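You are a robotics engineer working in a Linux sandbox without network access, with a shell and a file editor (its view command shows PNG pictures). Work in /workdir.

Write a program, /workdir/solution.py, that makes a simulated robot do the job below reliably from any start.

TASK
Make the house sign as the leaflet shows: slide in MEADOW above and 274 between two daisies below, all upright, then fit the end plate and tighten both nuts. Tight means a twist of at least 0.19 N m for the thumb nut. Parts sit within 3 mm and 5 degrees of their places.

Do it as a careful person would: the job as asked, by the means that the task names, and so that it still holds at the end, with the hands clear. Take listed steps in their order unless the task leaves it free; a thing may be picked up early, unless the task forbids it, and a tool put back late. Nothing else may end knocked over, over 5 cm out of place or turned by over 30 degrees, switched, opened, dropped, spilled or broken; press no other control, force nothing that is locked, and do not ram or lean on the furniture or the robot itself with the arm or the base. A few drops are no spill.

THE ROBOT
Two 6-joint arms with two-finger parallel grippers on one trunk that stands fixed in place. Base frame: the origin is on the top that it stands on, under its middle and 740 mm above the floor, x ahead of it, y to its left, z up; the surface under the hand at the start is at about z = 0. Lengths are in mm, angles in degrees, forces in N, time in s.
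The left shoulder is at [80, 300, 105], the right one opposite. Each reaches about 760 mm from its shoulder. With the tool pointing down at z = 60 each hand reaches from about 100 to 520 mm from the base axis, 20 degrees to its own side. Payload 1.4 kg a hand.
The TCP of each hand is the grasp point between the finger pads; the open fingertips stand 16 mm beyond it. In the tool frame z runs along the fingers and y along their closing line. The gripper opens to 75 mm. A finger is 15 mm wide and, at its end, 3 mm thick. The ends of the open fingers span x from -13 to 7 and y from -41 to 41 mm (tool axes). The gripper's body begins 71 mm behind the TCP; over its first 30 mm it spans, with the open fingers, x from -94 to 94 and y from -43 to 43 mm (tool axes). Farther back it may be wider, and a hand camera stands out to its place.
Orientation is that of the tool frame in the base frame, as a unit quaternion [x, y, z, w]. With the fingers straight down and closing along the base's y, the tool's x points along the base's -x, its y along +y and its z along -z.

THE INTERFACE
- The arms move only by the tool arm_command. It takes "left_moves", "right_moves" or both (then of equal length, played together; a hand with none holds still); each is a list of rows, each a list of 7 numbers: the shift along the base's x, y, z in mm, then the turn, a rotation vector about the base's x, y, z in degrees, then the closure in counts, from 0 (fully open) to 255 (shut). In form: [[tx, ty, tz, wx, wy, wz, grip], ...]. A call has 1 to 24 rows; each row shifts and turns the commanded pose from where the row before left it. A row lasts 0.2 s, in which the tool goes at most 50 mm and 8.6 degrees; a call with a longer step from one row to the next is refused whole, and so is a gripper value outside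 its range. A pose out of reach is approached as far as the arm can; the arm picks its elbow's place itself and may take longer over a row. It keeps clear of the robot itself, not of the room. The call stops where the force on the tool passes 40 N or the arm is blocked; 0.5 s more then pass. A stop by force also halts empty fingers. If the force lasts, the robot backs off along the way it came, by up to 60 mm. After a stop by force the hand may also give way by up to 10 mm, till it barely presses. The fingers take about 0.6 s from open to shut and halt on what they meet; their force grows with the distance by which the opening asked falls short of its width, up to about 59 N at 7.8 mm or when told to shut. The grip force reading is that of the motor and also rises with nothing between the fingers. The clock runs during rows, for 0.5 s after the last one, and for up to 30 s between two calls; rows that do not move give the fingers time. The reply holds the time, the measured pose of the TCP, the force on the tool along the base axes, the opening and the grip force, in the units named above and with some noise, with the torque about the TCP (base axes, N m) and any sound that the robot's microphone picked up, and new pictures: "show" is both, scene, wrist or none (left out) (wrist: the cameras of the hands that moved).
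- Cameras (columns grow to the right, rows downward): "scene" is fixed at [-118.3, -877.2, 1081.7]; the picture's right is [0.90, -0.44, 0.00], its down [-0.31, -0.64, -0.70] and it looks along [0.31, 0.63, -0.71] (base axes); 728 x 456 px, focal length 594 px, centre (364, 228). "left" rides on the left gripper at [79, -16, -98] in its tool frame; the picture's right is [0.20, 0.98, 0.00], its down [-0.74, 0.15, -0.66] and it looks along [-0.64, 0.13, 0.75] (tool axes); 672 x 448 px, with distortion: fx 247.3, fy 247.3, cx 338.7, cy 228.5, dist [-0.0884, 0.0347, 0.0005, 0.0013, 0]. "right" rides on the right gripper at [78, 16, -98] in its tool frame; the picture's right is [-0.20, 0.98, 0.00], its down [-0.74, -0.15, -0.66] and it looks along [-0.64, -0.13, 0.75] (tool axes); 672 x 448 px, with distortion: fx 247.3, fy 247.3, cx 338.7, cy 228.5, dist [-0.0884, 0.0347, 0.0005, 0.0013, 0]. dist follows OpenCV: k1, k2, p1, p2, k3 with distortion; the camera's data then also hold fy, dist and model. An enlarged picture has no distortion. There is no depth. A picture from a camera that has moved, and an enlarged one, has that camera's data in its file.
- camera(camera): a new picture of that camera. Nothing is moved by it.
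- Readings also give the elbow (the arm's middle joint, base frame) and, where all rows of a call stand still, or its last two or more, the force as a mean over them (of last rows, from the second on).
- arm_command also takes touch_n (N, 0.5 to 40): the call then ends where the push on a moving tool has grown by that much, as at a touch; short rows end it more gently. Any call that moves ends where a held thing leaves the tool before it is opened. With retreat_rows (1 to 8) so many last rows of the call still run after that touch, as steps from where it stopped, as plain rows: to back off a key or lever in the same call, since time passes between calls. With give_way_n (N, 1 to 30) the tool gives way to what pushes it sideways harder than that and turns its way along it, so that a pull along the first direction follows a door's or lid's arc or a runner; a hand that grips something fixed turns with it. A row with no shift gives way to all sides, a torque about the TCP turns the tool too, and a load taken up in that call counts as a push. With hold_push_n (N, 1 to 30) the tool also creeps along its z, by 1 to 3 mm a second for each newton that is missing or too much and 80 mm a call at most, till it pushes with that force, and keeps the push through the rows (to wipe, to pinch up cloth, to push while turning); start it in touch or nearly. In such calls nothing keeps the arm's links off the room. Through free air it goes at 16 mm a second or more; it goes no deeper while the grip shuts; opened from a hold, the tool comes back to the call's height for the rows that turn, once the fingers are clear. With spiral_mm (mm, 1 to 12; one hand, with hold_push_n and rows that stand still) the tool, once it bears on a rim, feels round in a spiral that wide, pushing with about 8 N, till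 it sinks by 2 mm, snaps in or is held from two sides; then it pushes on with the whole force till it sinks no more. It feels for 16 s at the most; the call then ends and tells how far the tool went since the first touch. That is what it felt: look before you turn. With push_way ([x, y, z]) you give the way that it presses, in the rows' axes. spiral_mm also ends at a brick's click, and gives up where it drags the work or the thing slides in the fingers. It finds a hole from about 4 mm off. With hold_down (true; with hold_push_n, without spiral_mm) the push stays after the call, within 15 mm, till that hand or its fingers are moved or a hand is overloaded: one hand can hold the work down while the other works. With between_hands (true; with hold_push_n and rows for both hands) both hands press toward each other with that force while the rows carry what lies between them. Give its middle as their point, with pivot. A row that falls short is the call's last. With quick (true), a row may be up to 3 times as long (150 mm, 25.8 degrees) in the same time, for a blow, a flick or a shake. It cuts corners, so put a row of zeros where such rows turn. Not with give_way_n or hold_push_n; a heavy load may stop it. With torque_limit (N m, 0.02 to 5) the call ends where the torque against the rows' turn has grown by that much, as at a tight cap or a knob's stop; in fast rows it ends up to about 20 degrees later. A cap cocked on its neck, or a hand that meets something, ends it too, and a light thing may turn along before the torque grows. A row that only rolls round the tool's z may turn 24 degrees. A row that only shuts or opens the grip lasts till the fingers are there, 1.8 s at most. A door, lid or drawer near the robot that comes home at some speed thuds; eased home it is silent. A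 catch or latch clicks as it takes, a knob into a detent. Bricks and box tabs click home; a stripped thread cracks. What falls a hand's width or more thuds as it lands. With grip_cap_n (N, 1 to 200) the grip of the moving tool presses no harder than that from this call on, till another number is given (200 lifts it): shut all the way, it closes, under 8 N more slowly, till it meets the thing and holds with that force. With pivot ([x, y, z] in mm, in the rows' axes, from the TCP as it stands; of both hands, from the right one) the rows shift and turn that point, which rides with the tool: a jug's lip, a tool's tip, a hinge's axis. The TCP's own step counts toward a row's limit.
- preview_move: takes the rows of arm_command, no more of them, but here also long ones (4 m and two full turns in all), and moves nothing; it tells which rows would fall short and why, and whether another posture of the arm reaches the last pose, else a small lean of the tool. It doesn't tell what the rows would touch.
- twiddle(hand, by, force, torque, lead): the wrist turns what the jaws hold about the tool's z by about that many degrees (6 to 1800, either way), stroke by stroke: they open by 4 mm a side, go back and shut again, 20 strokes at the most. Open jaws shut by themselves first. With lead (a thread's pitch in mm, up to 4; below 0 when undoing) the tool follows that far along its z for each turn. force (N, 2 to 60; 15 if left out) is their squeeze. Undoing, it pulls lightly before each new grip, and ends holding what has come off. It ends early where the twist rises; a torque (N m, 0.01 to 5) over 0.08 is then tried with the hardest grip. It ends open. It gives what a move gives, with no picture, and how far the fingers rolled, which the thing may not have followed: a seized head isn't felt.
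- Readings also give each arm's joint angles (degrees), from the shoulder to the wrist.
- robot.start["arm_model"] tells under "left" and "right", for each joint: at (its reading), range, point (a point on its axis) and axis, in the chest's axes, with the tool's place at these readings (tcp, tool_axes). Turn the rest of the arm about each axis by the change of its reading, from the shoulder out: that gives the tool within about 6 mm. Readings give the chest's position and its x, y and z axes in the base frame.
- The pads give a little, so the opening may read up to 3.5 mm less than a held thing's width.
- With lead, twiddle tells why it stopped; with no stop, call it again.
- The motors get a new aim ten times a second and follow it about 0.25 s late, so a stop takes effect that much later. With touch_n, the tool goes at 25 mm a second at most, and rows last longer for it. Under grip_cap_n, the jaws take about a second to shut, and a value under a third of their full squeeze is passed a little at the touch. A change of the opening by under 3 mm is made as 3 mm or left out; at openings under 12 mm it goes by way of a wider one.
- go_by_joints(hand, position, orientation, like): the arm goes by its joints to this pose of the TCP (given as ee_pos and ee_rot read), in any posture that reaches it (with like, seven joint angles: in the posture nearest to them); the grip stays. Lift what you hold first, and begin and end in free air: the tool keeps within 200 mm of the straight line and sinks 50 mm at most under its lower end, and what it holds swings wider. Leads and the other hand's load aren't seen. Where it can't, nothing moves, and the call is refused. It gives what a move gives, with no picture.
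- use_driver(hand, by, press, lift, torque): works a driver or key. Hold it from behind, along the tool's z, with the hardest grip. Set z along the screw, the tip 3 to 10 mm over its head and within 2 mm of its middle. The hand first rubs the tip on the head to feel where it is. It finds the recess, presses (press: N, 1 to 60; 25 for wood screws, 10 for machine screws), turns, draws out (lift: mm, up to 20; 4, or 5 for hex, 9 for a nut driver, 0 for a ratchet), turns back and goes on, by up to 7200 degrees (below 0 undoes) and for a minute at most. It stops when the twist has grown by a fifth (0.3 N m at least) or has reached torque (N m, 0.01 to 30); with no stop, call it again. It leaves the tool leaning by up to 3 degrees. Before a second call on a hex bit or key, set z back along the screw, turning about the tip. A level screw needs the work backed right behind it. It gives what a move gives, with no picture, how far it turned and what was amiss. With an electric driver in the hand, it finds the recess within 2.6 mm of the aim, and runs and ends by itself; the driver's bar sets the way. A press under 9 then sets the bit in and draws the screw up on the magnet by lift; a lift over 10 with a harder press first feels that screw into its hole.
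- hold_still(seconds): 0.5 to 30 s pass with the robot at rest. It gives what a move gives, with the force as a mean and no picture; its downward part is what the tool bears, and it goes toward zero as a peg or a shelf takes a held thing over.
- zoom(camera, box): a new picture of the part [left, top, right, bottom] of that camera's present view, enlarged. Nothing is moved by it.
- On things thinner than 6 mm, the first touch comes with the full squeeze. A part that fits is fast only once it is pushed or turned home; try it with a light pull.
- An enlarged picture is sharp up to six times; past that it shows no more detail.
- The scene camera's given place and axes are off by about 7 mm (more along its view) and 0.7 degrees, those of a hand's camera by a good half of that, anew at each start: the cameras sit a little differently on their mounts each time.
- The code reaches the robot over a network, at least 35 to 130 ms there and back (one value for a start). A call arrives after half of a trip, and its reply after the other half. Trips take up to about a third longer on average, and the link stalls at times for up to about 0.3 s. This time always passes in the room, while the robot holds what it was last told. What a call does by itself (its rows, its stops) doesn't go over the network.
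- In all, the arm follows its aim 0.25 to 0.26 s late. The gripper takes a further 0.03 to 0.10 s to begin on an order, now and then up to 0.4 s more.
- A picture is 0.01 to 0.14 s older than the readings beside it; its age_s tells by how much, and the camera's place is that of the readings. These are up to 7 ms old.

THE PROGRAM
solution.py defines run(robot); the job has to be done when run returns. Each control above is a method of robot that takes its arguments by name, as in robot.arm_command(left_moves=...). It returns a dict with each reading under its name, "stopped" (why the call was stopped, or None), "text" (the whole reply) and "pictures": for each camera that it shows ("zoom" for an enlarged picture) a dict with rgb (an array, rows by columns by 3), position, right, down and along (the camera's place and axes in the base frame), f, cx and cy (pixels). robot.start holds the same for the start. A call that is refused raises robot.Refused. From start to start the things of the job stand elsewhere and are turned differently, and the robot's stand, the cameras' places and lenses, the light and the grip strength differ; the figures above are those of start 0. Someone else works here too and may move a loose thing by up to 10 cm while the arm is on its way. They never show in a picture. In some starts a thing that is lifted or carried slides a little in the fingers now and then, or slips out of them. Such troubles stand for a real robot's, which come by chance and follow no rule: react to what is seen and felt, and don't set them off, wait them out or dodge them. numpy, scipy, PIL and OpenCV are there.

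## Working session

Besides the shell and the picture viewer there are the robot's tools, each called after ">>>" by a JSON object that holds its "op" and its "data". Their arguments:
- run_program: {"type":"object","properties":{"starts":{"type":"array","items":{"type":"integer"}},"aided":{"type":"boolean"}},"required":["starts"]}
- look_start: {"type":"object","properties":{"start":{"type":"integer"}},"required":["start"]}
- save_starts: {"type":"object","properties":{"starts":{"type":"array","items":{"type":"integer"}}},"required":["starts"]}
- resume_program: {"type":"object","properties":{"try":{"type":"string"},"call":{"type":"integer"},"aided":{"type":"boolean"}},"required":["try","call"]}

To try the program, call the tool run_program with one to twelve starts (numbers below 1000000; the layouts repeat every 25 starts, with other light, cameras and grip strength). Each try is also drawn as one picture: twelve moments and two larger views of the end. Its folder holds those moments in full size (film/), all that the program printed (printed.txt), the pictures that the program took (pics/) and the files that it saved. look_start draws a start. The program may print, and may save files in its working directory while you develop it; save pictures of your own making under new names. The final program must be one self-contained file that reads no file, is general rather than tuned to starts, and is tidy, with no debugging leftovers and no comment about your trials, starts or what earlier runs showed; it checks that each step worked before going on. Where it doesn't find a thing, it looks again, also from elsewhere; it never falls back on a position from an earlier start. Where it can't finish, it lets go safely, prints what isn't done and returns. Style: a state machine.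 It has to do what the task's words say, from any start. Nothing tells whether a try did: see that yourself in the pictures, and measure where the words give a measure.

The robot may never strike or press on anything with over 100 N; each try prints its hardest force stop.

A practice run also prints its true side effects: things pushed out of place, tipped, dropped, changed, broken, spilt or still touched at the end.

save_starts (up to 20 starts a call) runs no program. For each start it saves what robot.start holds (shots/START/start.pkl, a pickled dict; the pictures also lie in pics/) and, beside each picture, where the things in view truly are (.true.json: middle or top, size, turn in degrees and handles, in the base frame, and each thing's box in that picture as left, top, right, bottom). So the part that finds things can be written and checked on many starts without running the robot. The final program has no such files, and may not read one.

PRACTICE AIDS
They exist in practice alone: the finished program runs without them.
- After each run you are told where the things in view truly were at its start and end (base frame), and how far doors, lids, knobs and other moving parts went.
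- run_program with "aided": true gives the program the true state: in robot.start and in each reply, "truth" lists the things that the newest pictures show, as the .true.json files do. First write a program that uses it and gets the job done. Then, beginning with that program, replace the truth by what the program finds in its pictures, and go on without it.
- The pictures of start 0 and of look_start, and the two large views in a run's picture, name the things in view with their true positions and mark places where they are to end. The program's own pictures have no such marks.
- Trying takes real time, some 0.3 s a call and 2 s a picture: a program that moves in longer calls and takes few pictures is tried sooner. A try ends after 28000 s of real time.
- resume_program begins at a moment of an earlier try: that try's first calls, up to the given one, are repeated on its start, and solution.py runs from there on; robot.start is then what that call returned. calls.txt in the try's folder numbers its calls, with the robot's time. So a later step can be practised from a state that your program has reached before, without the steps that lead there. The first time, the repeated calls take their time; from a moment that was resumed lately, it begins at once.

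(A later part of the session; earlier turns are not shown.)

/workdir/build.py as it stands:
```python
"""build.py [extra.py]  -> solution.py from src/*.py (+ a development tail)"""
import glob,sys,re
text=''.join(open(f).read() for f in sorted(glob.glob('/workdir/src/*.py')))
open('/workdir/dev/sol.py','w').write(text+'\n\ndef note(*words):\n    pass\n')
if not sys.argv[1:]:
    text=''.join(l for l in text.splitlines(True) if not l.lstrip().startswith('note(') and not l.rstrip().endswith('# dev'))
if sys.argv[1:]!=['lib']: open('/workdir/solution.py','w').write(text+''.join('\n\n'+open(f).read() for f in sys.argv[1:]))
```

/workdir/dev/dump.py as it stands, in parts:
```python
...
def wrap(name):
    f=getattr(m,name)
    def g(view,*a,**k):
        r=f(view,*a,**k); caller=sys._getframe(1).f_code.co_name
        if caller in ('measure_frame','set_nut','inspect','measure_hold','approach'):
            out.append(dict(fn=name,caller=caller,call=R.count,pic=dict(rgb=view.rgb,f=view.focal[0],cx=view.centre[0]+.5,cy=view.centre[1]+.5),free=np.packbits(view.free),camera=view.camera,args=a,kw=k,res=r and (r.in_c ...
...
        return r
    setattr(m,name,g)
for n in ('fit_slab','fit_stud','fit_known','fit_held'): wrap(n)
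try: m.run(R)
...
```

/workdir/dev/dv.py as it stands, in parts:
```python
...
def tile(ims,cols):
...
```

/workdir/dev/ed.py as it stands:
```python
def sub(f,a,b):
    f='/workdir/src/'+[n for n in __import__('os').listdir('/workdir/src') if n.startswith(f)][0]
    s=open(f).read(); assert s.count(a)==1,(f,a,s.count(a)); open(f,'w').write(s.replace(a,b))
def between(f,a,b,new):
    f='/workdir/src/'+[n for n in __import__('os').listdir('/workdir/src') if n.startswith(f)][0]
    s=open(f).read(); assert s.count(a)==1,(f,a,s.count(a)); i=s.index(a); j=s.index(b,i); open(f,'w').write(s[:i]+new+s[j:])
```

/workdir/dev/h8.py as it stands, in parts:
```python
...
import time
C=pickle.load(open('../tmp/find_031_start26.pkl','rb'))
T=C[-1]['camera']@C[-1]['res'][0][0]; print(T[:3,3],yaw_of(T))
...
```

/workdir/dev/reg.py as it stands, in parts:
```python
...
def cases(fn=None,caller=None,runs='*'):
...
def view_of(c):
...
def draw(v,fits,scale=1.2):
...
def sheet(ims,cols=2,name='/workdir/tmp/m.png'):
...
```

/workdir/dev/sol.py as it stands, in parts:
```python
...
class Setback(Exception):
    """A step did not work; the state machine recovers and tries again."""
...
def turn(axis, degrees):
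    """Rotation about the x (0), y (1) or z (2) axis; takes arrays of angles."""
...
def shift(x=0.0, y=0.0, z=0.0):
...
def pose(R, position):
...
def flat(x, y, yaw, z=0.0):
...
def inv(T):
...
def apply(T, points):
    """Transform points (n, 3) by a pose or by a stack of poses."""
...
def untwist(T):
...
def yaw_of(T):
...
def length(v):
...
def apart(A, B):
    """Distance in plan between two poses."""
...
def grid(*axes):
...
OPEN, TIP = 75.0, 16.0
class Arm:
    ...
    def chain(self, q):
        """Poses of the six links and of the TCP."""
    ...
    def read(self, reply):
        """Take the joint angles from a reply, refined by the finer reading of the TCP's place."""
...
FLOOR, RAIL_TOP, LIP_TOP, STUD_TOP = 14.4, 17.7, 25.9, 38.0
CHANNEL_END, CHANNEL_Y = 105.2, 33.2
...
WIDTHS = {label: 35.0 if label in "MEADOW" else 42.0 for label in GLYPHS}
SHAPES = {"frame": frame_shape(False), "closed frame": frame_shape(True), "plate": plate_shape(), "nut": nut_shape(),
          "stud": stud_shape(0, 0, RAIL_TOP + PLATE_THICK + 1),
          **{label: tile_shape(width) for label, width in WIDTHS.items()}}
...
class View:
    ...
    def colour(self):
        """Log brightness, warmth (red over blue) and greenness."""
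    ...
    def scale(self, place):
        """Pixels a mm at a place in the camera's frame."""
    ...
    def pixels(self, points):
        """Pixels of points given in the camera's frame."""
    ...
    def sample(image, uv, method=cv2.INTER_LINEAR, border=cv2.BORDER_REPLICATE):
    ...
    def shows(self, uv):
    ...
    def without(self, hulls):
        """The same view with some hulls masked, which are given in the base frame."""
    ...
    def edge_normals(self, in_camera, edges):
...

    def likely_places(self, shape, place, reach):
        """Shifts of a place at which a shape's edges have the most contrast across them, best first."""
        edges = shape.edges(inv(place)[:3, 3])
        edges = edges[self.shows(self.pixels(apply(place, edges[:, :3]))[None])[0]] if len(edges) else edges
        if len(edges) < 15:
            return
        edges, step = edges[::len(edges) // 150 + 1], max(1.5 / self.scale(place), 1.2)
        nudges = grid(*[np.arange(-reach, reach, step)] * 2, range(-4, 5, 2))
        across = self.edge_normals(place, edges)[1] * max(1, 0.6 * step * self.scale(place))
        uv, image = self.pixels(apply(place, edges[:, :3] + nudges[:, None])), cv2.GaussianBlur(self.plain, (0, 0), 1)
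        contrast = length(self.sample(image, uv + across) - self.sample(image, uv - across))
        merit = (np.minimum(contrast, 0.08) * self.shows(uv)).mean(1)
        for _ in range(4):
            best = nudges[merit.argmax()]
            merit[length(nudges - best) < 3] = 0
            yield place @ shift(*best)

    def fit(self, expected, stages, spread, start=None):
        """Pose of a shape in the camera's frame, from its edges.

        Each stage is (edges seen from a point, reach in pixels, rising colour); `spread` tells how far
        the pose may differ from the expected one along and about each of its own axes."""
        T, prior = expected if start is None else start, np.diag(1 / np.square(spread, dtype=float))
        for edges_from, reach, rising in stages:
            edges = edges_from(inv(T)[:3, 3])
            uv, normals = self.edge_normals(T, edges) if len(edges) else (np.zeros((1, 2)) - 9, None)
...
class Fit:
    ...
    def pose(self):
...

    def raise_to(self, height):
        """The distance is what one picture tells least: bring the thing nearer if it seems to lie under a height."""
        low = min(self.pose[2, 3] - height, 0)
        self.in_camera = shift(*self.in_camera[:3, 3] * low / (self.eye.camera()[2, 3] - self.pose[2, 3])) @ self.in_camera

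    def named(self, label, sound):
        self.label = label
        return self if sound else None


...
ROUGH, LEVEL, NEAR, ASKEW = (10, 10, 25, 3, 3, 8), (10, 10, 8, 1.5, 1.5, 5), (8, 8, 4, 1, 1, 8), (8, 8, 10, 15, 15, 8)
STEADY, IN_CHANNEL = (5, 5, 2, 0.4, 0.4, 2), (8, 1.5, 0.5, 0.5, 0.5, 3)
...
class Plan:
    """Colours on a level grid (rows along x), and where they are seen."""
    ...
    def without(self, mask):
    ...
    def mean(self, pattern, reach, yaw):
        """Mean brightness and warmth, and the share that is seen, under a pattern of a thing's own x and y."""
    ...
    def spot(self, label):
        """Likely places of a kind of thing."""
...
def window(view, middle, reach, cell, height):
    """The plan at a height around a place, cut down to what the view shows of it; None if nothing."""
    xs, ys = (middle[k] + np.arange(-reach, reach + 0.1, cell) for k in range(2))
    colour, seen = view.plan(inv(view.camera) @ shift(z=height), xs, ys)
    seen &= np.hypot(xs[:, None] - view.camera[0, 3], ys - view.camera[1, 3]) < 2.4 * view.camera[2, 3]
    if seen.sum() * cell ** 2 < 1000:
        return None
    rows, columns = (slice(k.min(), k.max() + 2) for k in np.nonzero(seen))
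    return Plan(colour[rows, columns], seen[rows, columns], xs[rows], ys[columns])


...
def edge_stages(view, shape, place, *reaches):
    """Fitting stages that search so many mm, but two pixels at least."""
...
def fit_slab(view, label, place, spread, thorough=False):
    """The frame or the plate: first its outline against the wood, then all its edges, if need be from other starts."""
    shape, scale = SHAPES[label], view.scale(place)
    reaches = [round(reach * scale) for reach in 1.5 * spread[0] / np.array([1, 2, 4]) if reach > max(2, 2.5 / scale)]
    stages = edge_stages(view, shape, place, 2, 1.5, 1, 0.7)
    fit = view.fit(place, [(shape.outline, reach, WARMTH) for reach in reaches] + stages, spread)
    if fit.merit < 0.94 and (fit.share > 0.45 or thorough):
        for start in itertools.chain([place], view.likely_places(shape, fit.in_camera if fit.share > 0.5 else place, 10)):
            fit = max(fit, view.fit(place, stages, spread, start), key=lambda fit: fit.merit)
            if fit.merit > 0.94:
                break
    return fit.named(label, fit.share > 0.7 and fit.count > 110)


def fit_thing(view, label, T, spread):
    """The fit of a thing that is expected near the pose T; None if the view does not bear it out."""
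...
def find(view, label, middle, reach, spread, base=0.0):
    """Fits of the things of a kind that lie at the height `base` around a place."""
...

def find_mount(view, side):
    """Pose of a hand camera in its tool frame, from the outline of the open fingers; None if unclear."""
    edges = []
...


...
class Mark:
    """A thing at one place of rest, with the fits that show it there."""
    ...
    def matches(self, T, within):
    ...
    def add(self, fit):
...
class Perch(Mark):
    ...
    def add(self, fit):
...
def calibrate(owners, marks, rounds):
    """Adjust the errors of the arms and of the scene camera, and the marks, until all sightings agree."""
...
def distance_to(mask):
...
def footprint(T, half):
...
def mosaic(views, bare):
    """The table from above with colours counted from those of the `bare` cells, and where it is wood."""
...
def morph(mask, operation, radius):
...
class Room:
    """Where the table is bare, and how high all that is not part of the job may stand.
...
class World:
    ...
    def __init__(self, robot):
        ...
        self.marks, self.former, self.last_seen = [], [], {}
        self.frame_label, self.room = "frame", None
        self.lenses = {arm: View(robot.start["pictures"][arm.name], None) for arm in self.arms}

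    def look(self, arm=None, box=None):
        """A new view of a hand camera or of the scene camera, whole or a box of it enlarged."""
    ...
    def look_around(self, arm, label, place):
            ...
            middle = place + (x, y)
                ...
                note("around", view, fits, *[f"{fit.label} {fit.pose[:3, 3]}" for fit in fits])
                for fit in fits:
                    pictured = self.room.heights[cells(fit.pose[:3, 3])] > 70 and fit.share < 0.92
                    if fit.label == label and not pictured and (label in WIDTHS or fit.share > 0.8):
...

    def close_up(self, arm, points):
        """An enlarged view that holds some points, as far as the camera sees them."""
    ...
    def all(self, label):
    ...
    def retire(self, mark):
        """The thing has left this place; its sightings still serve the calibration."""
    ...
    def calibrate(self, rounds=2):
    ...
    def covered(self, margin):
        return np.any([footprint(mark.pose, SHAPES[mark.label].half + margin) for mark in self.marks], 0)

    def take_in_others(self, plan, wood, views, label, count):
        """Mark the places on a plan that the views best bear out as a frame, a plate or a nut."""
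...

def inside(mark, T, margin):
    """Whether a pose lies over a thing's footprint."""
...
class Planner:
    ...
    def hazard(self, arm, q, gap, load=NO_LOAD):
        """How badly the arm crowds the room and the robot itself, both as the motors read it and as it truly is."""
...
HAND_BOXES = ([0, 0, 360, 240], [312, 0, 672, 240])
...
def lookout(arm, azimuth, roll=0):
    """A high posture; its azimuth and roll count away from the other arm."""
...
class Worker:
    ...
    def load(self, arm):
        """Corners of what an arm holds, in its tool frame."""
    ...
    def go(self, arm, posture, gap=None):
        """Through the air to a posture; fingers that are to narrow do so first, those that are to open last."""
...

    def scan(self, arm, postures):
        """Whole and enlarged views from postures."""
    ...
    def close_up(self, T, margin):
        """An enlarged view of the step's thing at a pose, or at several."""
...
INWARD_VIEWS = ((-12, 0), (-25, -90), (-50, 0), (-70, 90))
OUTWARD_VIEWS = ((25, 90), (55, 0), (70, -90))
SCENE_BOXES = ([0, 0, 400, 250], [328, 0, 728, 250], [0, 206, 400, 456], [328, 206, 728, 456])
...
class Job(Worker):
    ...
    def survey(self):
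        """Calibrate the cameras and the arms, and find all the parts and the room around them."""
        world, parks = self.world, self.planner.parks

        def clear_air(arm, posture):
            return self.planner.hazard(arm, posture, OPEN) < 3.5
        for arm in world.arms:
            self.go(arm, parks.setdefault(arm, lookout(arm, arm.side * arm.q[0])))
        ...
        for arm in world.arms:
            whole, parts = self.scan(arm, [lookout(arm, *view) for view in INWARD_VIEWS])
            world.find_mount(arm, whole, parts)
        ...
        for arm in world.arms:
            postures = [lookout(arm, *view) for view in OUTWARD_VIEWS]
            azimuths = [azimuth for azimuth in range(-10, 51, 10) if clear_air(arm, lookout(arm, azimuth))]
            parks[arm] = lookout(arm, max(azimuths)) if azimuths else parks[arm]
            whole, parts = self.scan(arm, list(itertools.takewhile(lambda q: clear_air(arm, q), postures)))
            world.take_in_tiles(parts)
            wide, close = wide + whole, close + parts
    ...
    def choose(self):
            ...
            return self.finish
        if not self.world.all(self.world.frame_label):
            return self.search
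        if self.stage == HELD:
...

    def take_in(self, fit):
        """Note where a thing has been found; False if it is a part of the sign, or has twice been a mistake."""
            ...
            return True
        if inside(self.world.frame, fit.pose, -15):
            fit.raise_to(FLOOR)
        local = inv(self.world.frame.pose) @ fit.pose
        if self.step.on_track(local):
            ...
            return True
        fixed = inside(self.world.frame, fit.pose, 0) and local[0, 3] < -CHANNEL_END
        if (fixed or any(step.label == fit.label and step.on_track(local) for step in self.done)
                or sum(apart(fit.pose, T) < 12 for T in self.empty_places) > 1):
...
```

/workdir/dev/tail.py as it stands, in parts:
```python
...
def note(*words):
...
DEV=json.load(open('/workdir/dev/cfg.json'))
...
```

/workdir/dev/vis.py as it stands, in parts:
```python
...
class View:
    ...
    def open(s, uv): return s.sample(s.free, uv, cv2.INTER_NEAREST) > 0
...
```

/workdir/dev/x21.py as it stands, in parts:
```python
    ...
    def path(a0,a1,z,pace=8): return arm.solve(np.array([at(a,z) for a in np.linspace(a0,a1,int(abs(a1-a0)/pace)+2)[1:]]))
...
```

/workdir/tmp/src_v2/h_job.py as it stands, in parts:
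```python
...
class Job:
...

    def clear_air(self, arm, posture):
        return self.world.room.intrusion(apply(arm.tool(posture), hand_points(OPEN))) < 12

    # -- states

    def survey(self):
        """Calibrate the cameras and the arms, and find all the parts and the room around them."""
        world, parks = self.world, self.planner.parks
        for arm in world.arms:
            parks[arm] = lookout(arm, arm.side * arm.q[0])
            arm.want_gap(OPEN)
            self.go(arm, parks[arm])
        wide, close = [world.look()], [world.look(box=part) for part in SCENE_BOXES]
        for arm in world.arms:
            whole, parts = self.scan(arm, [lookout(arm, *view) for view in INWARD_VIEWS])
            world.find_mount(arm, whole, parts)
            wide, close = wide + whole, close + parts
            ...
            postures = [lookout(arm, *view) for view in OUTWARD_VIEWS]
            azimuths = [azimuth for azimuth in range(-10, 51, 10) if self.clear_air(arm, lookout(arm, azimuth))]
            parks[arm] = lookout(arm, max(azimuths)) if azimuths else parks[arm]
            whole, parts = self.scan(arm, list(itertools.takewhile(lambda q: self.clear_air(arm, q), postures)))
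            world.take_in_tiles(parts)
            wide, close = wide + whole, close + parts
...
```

```bash
cd /workdir/dev
sed -e "s/def wrap(name):/LIMIT=int(sys.argv[2]) if len(sys.argv)>2 else 10**9\ndef wrap(name):/" -e "s/        return r$/        if R.count>LIMIT: raise SystemExit('limit')\n        return r/" -i dump.py
sed -e "s/        if R.count>LIMIT: raise SystemExit('limit')/        if R.count>=LIMIT and caller=='measure_frame': raise SystemExit('limit')/" -i dump.py
timeout 560 python dump.py 031_start26 329; cat > h9.py <<'E'
from reg import *
c=list(cases('fit_slab','measure_frame','031_start26'))[-1]
v=view_of(c); label,place,spread=c['args']; print(c['call'],c['res'])
shape=SHAPES[label]; scale=v.scale(place); print('scale',scale)
stages=edge_stages(v,shape,place,2,1.5,1,0.7)
fits=[v.fit(place,[(shape.edges,2.0,None)],(.001,)*6)]
for st in [place,*v.likely_places(shape,place,10),*v.likely_places(shape,place,25)]:
    f=v.fit(place,stages,spread,st); fits.append(f); print(untwist(inv(place)@st),round(f.share,2),f.count,untwist(inv(place@shift(131))@f.in_camera@shift(131)))
sheet([draw(v,[fits[0]],1.5),draw(v,[max(fits,key=lambda f:f.share)],1.5)])
E
python h9.py
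```

```text
limit
031_start26 53
329 None
scale 1.6401498924907354
[ 0.  0.  0. -0.  0.  0.] 0.33 145 [ 0.2  0.6 -0.4  0.1 -0.1 -0. ]
[ 2.  -5.2 -4.  -0.   0.   0. ] 0.63 264 [ 3.1 -4.9 -3.6 -0.9 -0.5 -0.4]
[ 2. -4.  2. -0.  0.  0.] 0.4 172 [ 2.3 -4.5  2.5 -0.  -0.   0. ]
[ 2.  -7.6  4.  -0.   0.   0. ] 0.42 179 [ 2.7 -6.6  3.2  0.4 -0.2 -0.2]
[ 2.  -7.6 -2.  -0.   0.   0. ] 0.44 182 [ 2.6 -8.  -1.3 -0.2 -0.  -0.3]
[ 2.6 -2.2 -4.  -0.   0.   0. ] 0.93 395 [ 3.7 -2.  -5.  -0.4 -0.8 -0.3]
[ 2.6 -5.8 -4.  -0.   0.   0. ] 0.53 219 [ 3.1 -6.5 -3.6 -0.  -0.4 -0.2]
[ 2.6 -4.6  2.  -0.   0.   0. ] 0.4 171 [ 2.8 -4.8  2.3  0.3 -0.2 -0.4]
[ 3.8 -8.2 -2.  -0.   0.   0. ] 0.57 232 [ 3.6 -7.7 -2.2 -0.1 -0.2  0.4]
```

View /workdir/tmp/m.png

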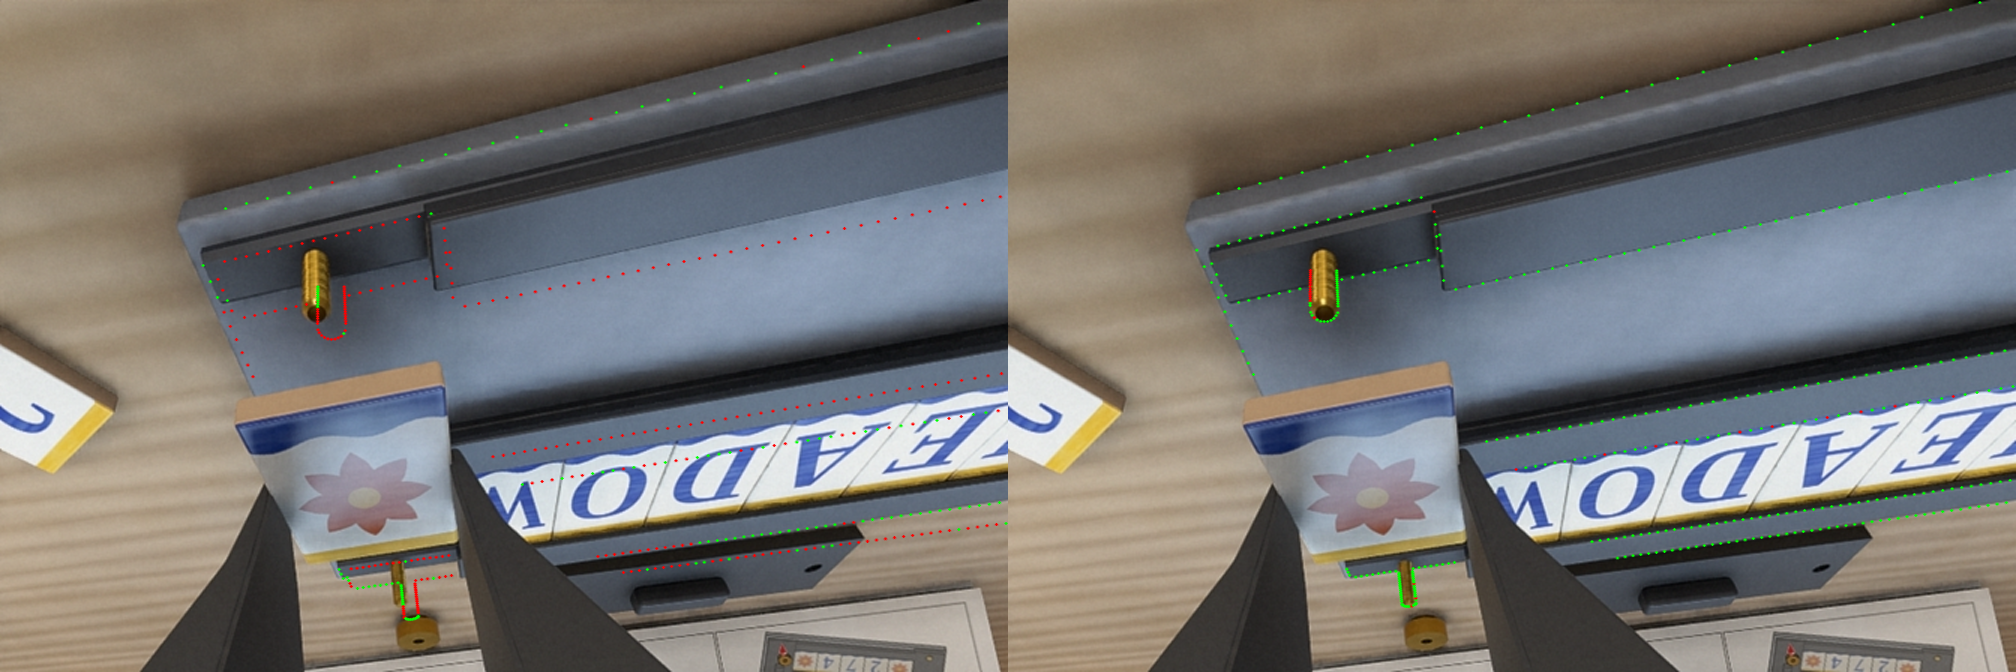

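```bash
cd /workdir; cat > tmp/e4.py <<'E'
import sys; sys.path.insert(0,'/workdir/dev')
from ed import *
between('d','''    def likely_places(self''','''    def fit(self, expected''','''    def likely_places(self, edges, places, step, most):
        """Of many places, `step` mm apart, those at which some edges have the most contrast across them, best first."""
        edges = edges[::len(edges) // 150 + 1]
        image = cv2.GaussianBlur(self.plain, (0, 0), max(1, 0.25 * step * self.scale(places[0])))
        outer, inner = (self.pixels(apply(places, edges[:, :3] + k * step * edges[:, 6:])) for k in (0.8, -0.8))
        contrast = length(self.sample(image, outer) - self.sample(image, inner))
        merit = (np.minimum(contrast, 0.08) * self.shows(outer) * self.shows(inner)).sum(1)
        for _ in range(most):
            best = places[merit.argmax()]
            merit[length(apply(places - best, edges[::20, :3])).mean(1) < 2.5 * step] = 0
            yield best

''')
between('e','''    if fit.merit < 0.94 and''','''    return fit.named(label, fit.share > 0.7 and fit.count > 110)''','''    step = max(1.5 / scale, 1.2)
    nudges = shift(*grid(*[np.arange(-10, 10, step)] * 2, range(-6, 7, 2)).T)
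    for _ in range(1 + thorough):
        around = fit.in_camera if fit.share > 0.5 else place
        edges = shape.edges(inv(around)[:3, 3])
        if fit.merit < 0.94 and (fit.share > 0.45 or thorough and len(edges)):
            edges = edges[view.shows(view.pixels(apply(around, edges[:, :3]))[None])[0]]
            for start in itertools.chain([place], view.likely_places(edges, around @ nudges, step, 4 * (len(edges) > 15))):
                fit = max(fit, view.fit(place, stages, spread, start), key=lambda fit: fit.merit)
                if fit.merit > 0.94:
                    break
''')
sub('e','''def find_mount(view''','''def find_frame(view, label, middle):
    """Fits of the frame around a place: its long edges tell its line, and the others where on that it lies."""
    edges = SHAPES[label].samples
    long = np.abs(edges[:, 3]) > 0.9
    yaws, ys = grid(np.arange(0, 180, 1.5), np.arange(-110, 111, 3)).T
    flips, xs = grid((0, 180), np.arange(-130, 131, 2)).T
    lines = inv(view.camera) @ shift(*middle) @ turn(2, yaws) @ shift(y=ys)
    fits = [fit_slab(view, label, place, STEADY) for line in view.likely_places(edges[long], lines, 3, 3)
            for place in view.likely_places(edges[~long], line @ flat(xs, 0, flips), 2, 2)]
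    return sorted(filter(None, fits), key=lambda fit: -fit.share)


def find_mount(view''')
E
python tmp/e4.py; python build.py lib; cd dev; cat > h8.py <<'E'
from reg import *
import time
C=pickle.load(open('../tmp/find_031_start26.pkl','rb'))
T=C[-1]['camera']@C[-1]['res'][0][0]; print(T[:3,3],yaw_of(T))
rng=np.random.default_rng(0)
for i,c in enumerate(C):
    label,middle,reach,spread,base=c['args']
    if reach<100: continue
    v=view_of(c)
    vis=v.shows(v.pixels(apply(inv(v.camera)@T,grid(range(-150,151,20),range(-70,71,20),[14])))[None]).mean()
    if vis<0.3: continue
    t=time.time(); out=[]
    for k in range(3):
        a=rng.uniform(0,7); m=T[:2,3]+100*np.array([np.cos(a),np.sin(a)])*(k>0)
        fits=find_frame(v,label,m)
        out.append([(round(float(f.share),2),untwist(inv(T)@f.pose)[[0,1,5]].round().tolist()) for f in fits[:1]])
    print(i,round(vis,2),out,round(time.time()-t,1))
E
python h8.py
```

```text
[282.3 285.6  -0.5] -87.90053238543351
0 0.9 [[(0.93, [2.0, -1.0, 0.0])], [(0.92, [1.0, -1.0, -0.0])], [(0.95, [1.0, -1.0, 0.0])]] 5.2
5 0.73 [[], [], []] 2.2
10 0.77 [[], [], []] 2.4
15 0.63 [[], [(0.94, [-0.0, -1.0, -0.0])], [(0.94, [-0.0, -1.0, -0.0])]] 4.7
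25 0.48 [[], [], []] 3.1
30 0.55 [[], [(0.76, [-4.0, -0.0, -180.0])], []] 2.6
35 0.52 [[], [], []] 2.1
40 0.75 [[], [], []] 2.4
65 0.37 [[], [], []] 2.6
150 0.62 [[], [], []] 2.3
155 0.82 [[], [], []] 3.5
160 0.6 [[], [], []] 3.0
```

```bash
cd /workdir/dev; cat > h10.py <<'E'
from reg import *
import time,sol
C=pickle.load(open('../tmp/find_031_start26.pkl','rb'))
P=None; res=[]
for i,c in enumerate(C):
    label,middle,reach,spread,base=c['args']
    if reach<100: continue
    v=view_of(c); fits=find(v,'plate',middle,220,ASKEW,0); res.append((i,v,middle,fits))
P=max((f for r in res for f in r[3]),key=lambda f:f.count*f.share).pose; print(P[:3,3],yaw_of(P))
for i,v,middle,fits in res:
    vis=v.shows(v.pixels(apply(inv(v.camera)@P,grid(range(-20,21,10),range(-70,71,10),[8])))[None]).mean()
    if vis>.5 or fits:
        plan=window(v,middle,220,3.0,8); out=[]
        for rel in (0,1):
            if rel: plan=Plan(plan.colour-(0,np.percentile(plan.colour[plan.seen,1],75),0),plan.seen,plan.xs,plan.ys)
            pl=plan.spot('plate'); out.append([(k,*untwist(inv(P)@p)[[0,1]].round().astype(int).tolist(),round(wrap(yaw_of(p)-yaw_of(P),180))) for k,p in enumerate(pl) if apart(p,P)<40])
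        print(i,round(vis,2),round(length(middle-P[:2,3])),out,[(round(float(f.share),2),untwist(inv(P)@f.pose)[:3].round().tolist()) for f in fits])
E
python h10.py
```

```text
[428.  295.9  -0.9] 1.2032540077476377
0 0.96 146 [[(0, 1, 6, 4)], [(0, -2, 0, -1)]] [(0.96, [7.0, 3.0, -6.0]), (0.87, [0.0, -54.0, -0.0])]
5 0.99 146 [[(0, 1, 0, -1)], [(0, 1, 0, -1)]] [(0.99, [1.0, -0.0, -1.0]), (0.8, [-108.0, -102.0, -0.0])]
10 0.92 89 [[(0, -8, 4, 9)], [(0, -2, -5, -1)]] [(0.75, [-135.0, 141.0, -0.0]), (0.91, [-1.0, -2.0, 3.0])]
15 0.72 229 [[], [(5, -34, -1, -1)]] []
20 1.0 152 [[(0, 1, 0, -1)], [(0, 1, 0, -1)]] [(0.99, [2.0, 0.0, -1.0]), (0.7, [3.0, -67.0, -3.0])]
25 1.0 179 [[(0, 1, -16, -6)], [(0, 1, -16, -1)]] [(0.99, [1.0, -1.0, 0.0])]
30 0.81 260 [[], [(2, -37, -2, -1)]] [(0.77, [-104.0, 1.0, -0.0])]
35 0.65 276 [[], [(2, -34, -3, 4)]] [(0.82, [-94.0, -77.0, -6.0])]
40 1.0 146 [[(0, 1, 0, -1)], [(0, 1, 0, -1)]] [(1.0, [1.0, 1.0, 0.0]), (0.95, [-112.0, -43.0, 4.0])]
45 1.0 54 [[(0, 0, -2, -1)], [(0, 0, -2, -1)]] [(1.0, [-0.0, -2.0, 1.0])]
50 0.91 135 [[(0, 0, 0, 4)], [(0, 0, 0, -1)]] [(0.99, [1.0, -0.0, -1.0])]
55 1.0 164 [[(0, 0, -1, -1)], [(0, 0, -1, -1)]] [(1.0, [0.0, 0.0, 0.0]), (0.78, [90.0, -165.0, -3.0])]
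75 0.0 349 [[], []] [(0.94, [-144.0, 126.0, 8.0])]
85 0.0 374 [[], []] [(0.75, [-144.0, -145.0, 9.0])]
95 0.0 300 [[], []] [(0.73, [234.0, -117.0, 2.0]), (0.82, [94.0, -130.0, -9.0])]
120 0.84 445 [[], []] []
140 0.53 439 [[], []] [(0.74, [121.0, -582.0, 9.0])]
145 0.0 547 [[], []] [(0.82, [-377.0, 493.0, 1.0])]
150 0.88 89 [[(0, 1, 1, -1)], [(0, 1, 1, -1)]] [(0.98, [0.0, 0.0, 1.0])]
155 0.96 229 [[], []] []
160 1.0 152 [[(0, -2, 0, -1)], [(0, -2, 0, -1)]] [(1.0, [2.0, -3.0, -2.0])]
```

```bash
cd /workdir; cat > tmp/e5.py <<'E'
import sys; sys.path.insert(0,'/workdir/dev')
from ed import *
between('e','''def find_frame(view''','''def find_mount(view''','')
between('d','''    def raise_to(self''','''    def named(self''','')
between('d','''    def likely_places(self''','''    def fit(self, expected''','''    def likely_places(self, shape, place, reach):
        """Shifts of a place at which a shape's edges have the most contrast across them, best first."""
        edges = shape.edges(inv(place)[:3, 3])
        edges = edges[self.shows(self.pixels(apply(place, edges[:, :3]))[None])[0]] if len(edges) else edges
        if len(edges) < 15:
            return
        edges, step = edges[::len(edges) // 150 + 1], max(1.5 / self.scale(place), 1.2)
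        nudges = grid(*[np.arange(-reach, reach, step)] * 2, range(-6, 7, 2))
        across = self.edge_normals(place, edges)[1] * max(1, 0.6 * step * self.scale(place))
        uv, image = self.pixels(apply(place, edges[:, :3] + nudges[:, None])), cv2.GaussianBlur(self.plain, (0, 0), 1)
        contrast = length(self.sample(image, uv + across) - self.sample(image, uv - across))
        merit = (np.minimum(contrast, 0.08) * self.shows(uv)).mean(1)
        for _ in range(4):
            best = nudges[merit.argmax()]
            merit[length(nudges - best) < 3] = 0
            yield place @ shift(*best)

''')
between('e','''    step = max(1.5 / scale, 1.2)''','''    return fit.named(label, fit.share > 0.7 and fit.count > 110)''','''    for reach in (10, 8)[:1 + thorough]:
        if fit.merit < 0.94 and (fit.share > 0.45 or thorough):
            for start in itertools.chain([place], view.likely_places(shape, fit.in_camera if fit.share > 0.5 else place, reach)):
                fit = max(fit, view.fit(place, stages, spread, start), key=lambda fit: fit.merit)
                if fit.merit > 0.94:
                    break
''')
sub('e','''    rows, columns = (slice''','''    colour[..., 1] -= np.percentile(colour[seen, 1], 75)
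    rows, columns = (slice''')
sub('e','''cut down to what the view shows of it; None if nothing."""''','''cut down to what the view shows of it; None if nothing.

    Its warmth counts from that of the wood."""''')
sub('i','''        if inside(self.world.frame, fit.pose, -15):
            fit.raise_to(FLOOR)
''','')
sub('i','''        fixed = inside(self.world.frame, fit.pose, 0) and local[0, 3] < -CHANNEL_END
''','''        fixed = inside(self.world.frame, fit.pose, 0) and (local[0, 3] < -CHANNEL_END or local[2, 3] < FLOOR - 5)
''')
sub('f','''                for fit in fits:
                    pictured''','''                for fit in sorted(fits, key=lambda fit: -fit.share):
                    pictured''')
between('f','''    def take_in_others(self''','''def inside(mark''','''    def take_in_others(self, views, labels):
        """Mark the places that views best bear out as a frame, a plate or a nut; their mosaic, and where it is wood."""
        plan, wood = mosaic(views, self.plain_wood)
        for label in labels:
            missing = (2 if label == "nut" else 1) - len(self.all(label))
            off_table = distance_to(morph(wood, cv2.MORPH_OPEN, 12)) > SHAPES[label].half.min() + 20
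            places = plan.without(self.covered(3) | off_table).spot(label) if missing > 0 else []
            table = [[fit_thing(view, label, place, LEVEL) for place in places] for view in views]
            borne = [list(filter(None, fits)) for fits in zip(*table) if any(fit and fit.share > 0.82 for fit in fits)]
            for fits in sorted(borne, key=lambda fits: -sum(fit.share - 0.6 for fit in fits))[:missing]:
                mark = Mark(label, max(fits, key=lambda fit: fit.count).pose)
                self.marks.append(mark)
                for fit in fits:
                    if mark.matches(fit.pose, 20):
                        mark.add(fit)
            self.calibrate()
        return plan, wood

    def draw_map(self, views, labels):
        """From a mosaic of views, find the things that are no tiles, and the room."""
        tiles = [mark for mark in self.marks if mark.label in WIDTHS]
        if not tiles:
            raise Setback("no tile has been found")
        near, on = (np.any([footprint(tile.pose, reach) for tile in tiles], 0) for reach in (70, 40))
        self.plain_wood = near & ~on
        self.room = Room(*self.take_in_others(views, labels), self)


''')
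sub('f','''        self.frame_label, self.room = "frame", None''','''        self.frame_label, self.room, self.plain_wood = "frame", None, None''')
sub('f','''        return np.any([footprint(mark.pose, SHAPES[mark.label].half + margin) for mark in self.marks], 0)''','''        return np.any([footprint(mark.pose, SHAPES[mark.label].half + margin) for mark in self.marks], 0)''')
sub('i','''        world, parks = self.world, self.planner.parks

        def clear_air(arm, posture):
            return self.planner.hazard(arm, posture, OPEN) < 3.5
''','''        world, parks = self.world, self.planner.parks
''')
sub('i','''            postures = [lookout(arm, *view) for view in OUTWARD_VIEWS]
            azimuths = [azimuth for azimuth in range(-10, 51, 10) if clear_air(arm, lookout(arm, azimuth))]
            parks[arm] = lookout(arm, max(azimuths)) if azimuths else parks[arm]
            whole, parts = self.scan(arm, list(itertools.takewhile(lambda q: clear_air(arm, q), postures)))
''','''            azimuths = [azimuth for azimuth in range(-10, 51, 10) if self.clear_air(arm, lookout(arm, azimuth))]
            parks[arm] = lookout(arm, max(azimuths)) if azimuths else parks[arm]
            whole, parts = self.scan(arm, OUTWARD_VIEWS)
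''')
sub('i','''self.scan(arm, [lookout(arm, *view) for view in INWARD_VIEWS])''','''self.scan(arm, INWARD_VIEWS)''')
between('h','''    def scan(self''','''    def close_up(self''','''    def clear_air(self, arm, posture):
        return not self.world.room or self.planner.hazard(arm, posture, OPEN) < 3.5

    def scan(self, arm, bearings):
        """Whole and enlarged views from lookouts at some azimuths and rolls, as far as the air is clear."""
        wide, close = [], []
        for posture in (lookout(arm, *bearing) for bearing in bearings):
            if not self.clear_air(arm, posture):
                break
            self.go(arm, posture, OPEN)
            wide.append(self.world.look(arm))
            close += [self.world.look(arm, part) for part in HAND_BOXES]
        self.go(arm, self.planner.parks[arm])
        return wide, close

''')
sub('i','''    def take_in(self, fit):''','''    def overview(self):
        """Look for the frame from high up, as at the start."""
        world = self.world
        for arm, park in self.planner.parks.items():
            self.go(arm, park)
        views = [world.look(box=part) for part in SCENE_BOXES]
        for arm, bearings in itertools.product(world.arms, (INWARD_VIEWS, OUTWARD_VIEWS)):
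            views += itertools.chain(*self.scan(arm, bearings))
        world.take_in_others(views, [world.frame_label])
        note("overview", *[mark.pose[:3, 3] for mark in world.all(world.frame_label)])
        return self.choose if world.all(world.frame_label) else self.search

    def take_in(self, fit):''')
sub('i','''        if not self.world.all(self.world.frame_label):
            return self.search''','''        if not self.world.all(self.world.frame_label):
            return self.overview''')
E
python tmp/e5.py; python build.py lib; cat dev/tail.py; cd dev; python h9.py >/dev/null; cat > h11.py <<'E'
from reg import *
import time
n=0;t=time.time()
for c in cases('fit_slab','measure_frame','031*'):
    v=view_of(c); f=fit_slab(v,*c['args'],**c['kw']); n+=1
    d=None if not (f and c['res']) else untwist(inv(c['res'][0]@shift(131))@f.in_camera@shift(131))
    if d is None or np.abs(d[:3]).max()>0.4: print(c['run'],c['call'],f and (round(float(f.share),2),int(f.count)),c['res'] and (round(float(c['res'][1]),2),int(c['res'][2])),d)
print(n,time.time()-t)
E
python h11.py
```

```text
import sys,os,time; sys.path.insert(0,'/workdir/dev')
from harness import Tap
_log=[None,None,0]
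def note(*words):
    out=[]
    for i,w in enumerate(words):
        if isinstance(w,View):
            im=cv2.resize(w.rgb[:,:,::-1],None,fx=1.5,fy=1.5,interpolation=cv2.INTER_CUBIC)
            for f in words[i+1]:
                if f and f.detail:
                    for p,g in zip(w.pixels(apply(f.in_camera,f.detail[0][:,:3])),f.detail[2]): cv2.circle(im,tuple(int(x) for x in ((p+.5)*1.5-.5)*8),7,(0,255,0) if g else (0,0,255),-1,cv2.LINE_AA,3)
            _log[2]+=1; name=f'v{_log[2]:03d}_{words[0]}.jpg'; os.makedirs('dbg',exist_ok=True); cv2.imwrite('dbg/'+name,im); out.append(name[:4])
        elif isinstance(w,list) and all(isinstance(f,Fit) or f is None for f in w): out+=[f'{f.share:.2f}/{f.count}' if f else 'None' for f in w]
        elif isinstance(w,(float,np.floating)): out.append(f'{w:.2f}')
        else: out.append(str(w))
    if words[0]=='--': out.append(f'#{_log[1].count} {time.time()-_t0:.0f}s')
    print(*out,file=_log[0],flush=True)
_t0=time.time()
import pickle,json
class _P(pickle.Pickler):
    def persistent_id(s,o): return 'robot' if o is _log[1] else ('cls',o.__name__) if isinstance(o,type) and globals().get(o.__name__) is o and o.__module__==Job.__module__ else None
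class _U(pickle.Unpickler):
    def persistent_load(s,p): return _log[1] if p=='robot' else globals()[p[1]]
_advance=Job.advance
def _save(self):
    for a in self.world.arms: a.reply={k:v for k,v in a.reply.items() if k!='pictures'}
    with open(f'state_{_log[1].count}.pkl','wb') as f: _P(f).dump(self)
def advance(self):
    r=_advance(self)
    if len(self.steps)<=3 or DEV.get('all'): _save(self)
    return r
Job.advance=advance
_survey=Job.survey
def survey(self):
    r=_survey(self); _save(self); note('rss',resource.getrusage(resource.RUSAGE_SELF).ru_maxrss//1024)
    return None if DEV.get('survey') else r
import resource
_dm=World.draw_map
def draw_map(self,views,labels):
    _dm(self,views,labels)
    if len(labels)>1 and type(_log[1]).__name__=='Tap':
        out=dict(views=[dict(pic=dict(rgb=v.rgb,f=v.focal[0],fy=v.focal[1],cx=v.centre[0]+.5,cy=v.centre[1]+.5,dist=v.distortion),free=np.packbits(v.free),camera=v.camera,scene=v.eye is self.scene) for v in views],
                 marks=[(k.label,k.pose) for k in self.marks],counts=[len(k.sightings) for k in self.marks],errors=[a.error for a in self.arms],mounts=[a.mount for a in self.arms],start=dict(_log[1].start))
        pickle.dump(out,open('/workdir/tmp/room/'+os.path.basename(os.getcwd())+'.pkl','wb'))
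World.draw_map=draw_map
Job.survey=survey
DEV=json.load(open('/workdir/dev/cfg.json'))
def run(robot):
    np.set_printoptions(precision=1,suppress=True,linewidth=160); cv2.setNumThreads(1)
    _log[0]=open('log.txt','w'); _log[1]=robot=robot if type(robot).__name__=='Replay' else Tap(robot)
    if DEV.get('state'):
        job=_U(open('/workdir/runs/'+DEV['state'],'rb')).load(); robot.count=int(DEV['state'].split('_')[-1][:-4])
        experiment(job) if "experiment" in globals() else job.run(job.choose)
    else:
        job=Job(robot); job.run(job.survey)
031_start26 91 (0.97, 418) (0.94, 401) [-0.3  0.4 -0.9  0.4  0.   0. ]
031_start26 329 (0.95, 404) None None
031_start36 583 (0.87, 219) (0.9, 222) [ 0.2 -0.3 -0.6 -0.3  0.1 -0.1]
031_start8 91 (0.95, 409) (0.94, 398) [-0.6  0.6 -1.6  0.1  0.3 -0. ]
031_start8 271 (0.88, 384) (0.88, 384) [ 0.1  0.2 -0.5  0.2 -0.  -0. ]
031_start9 231 (0.96, 429) (0.94, 415) [ 0.   0.4 -0.9  0.4  0.  -0. ]
176 37.49568319320679
```

```bash
cd /workdir; python - <<'E'
s=open('dev/tail.py').read()
s=s.replace("    if len(self.steps)<=3 or","    if len(self.steps) in DEV.get('forget',{}).get(os.path.basename(os.getcwd()).split('start')[-1],()): self.world.retire(self.world.frame)\n    if len(self.steps)<=3 or")
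open('dev/tail.py','w').write(s)
E
echo '{"forget":{"9":[7,1]}}' > dev/cfg.json; python build.py dev/tail.py
```

```text
(no output)
```

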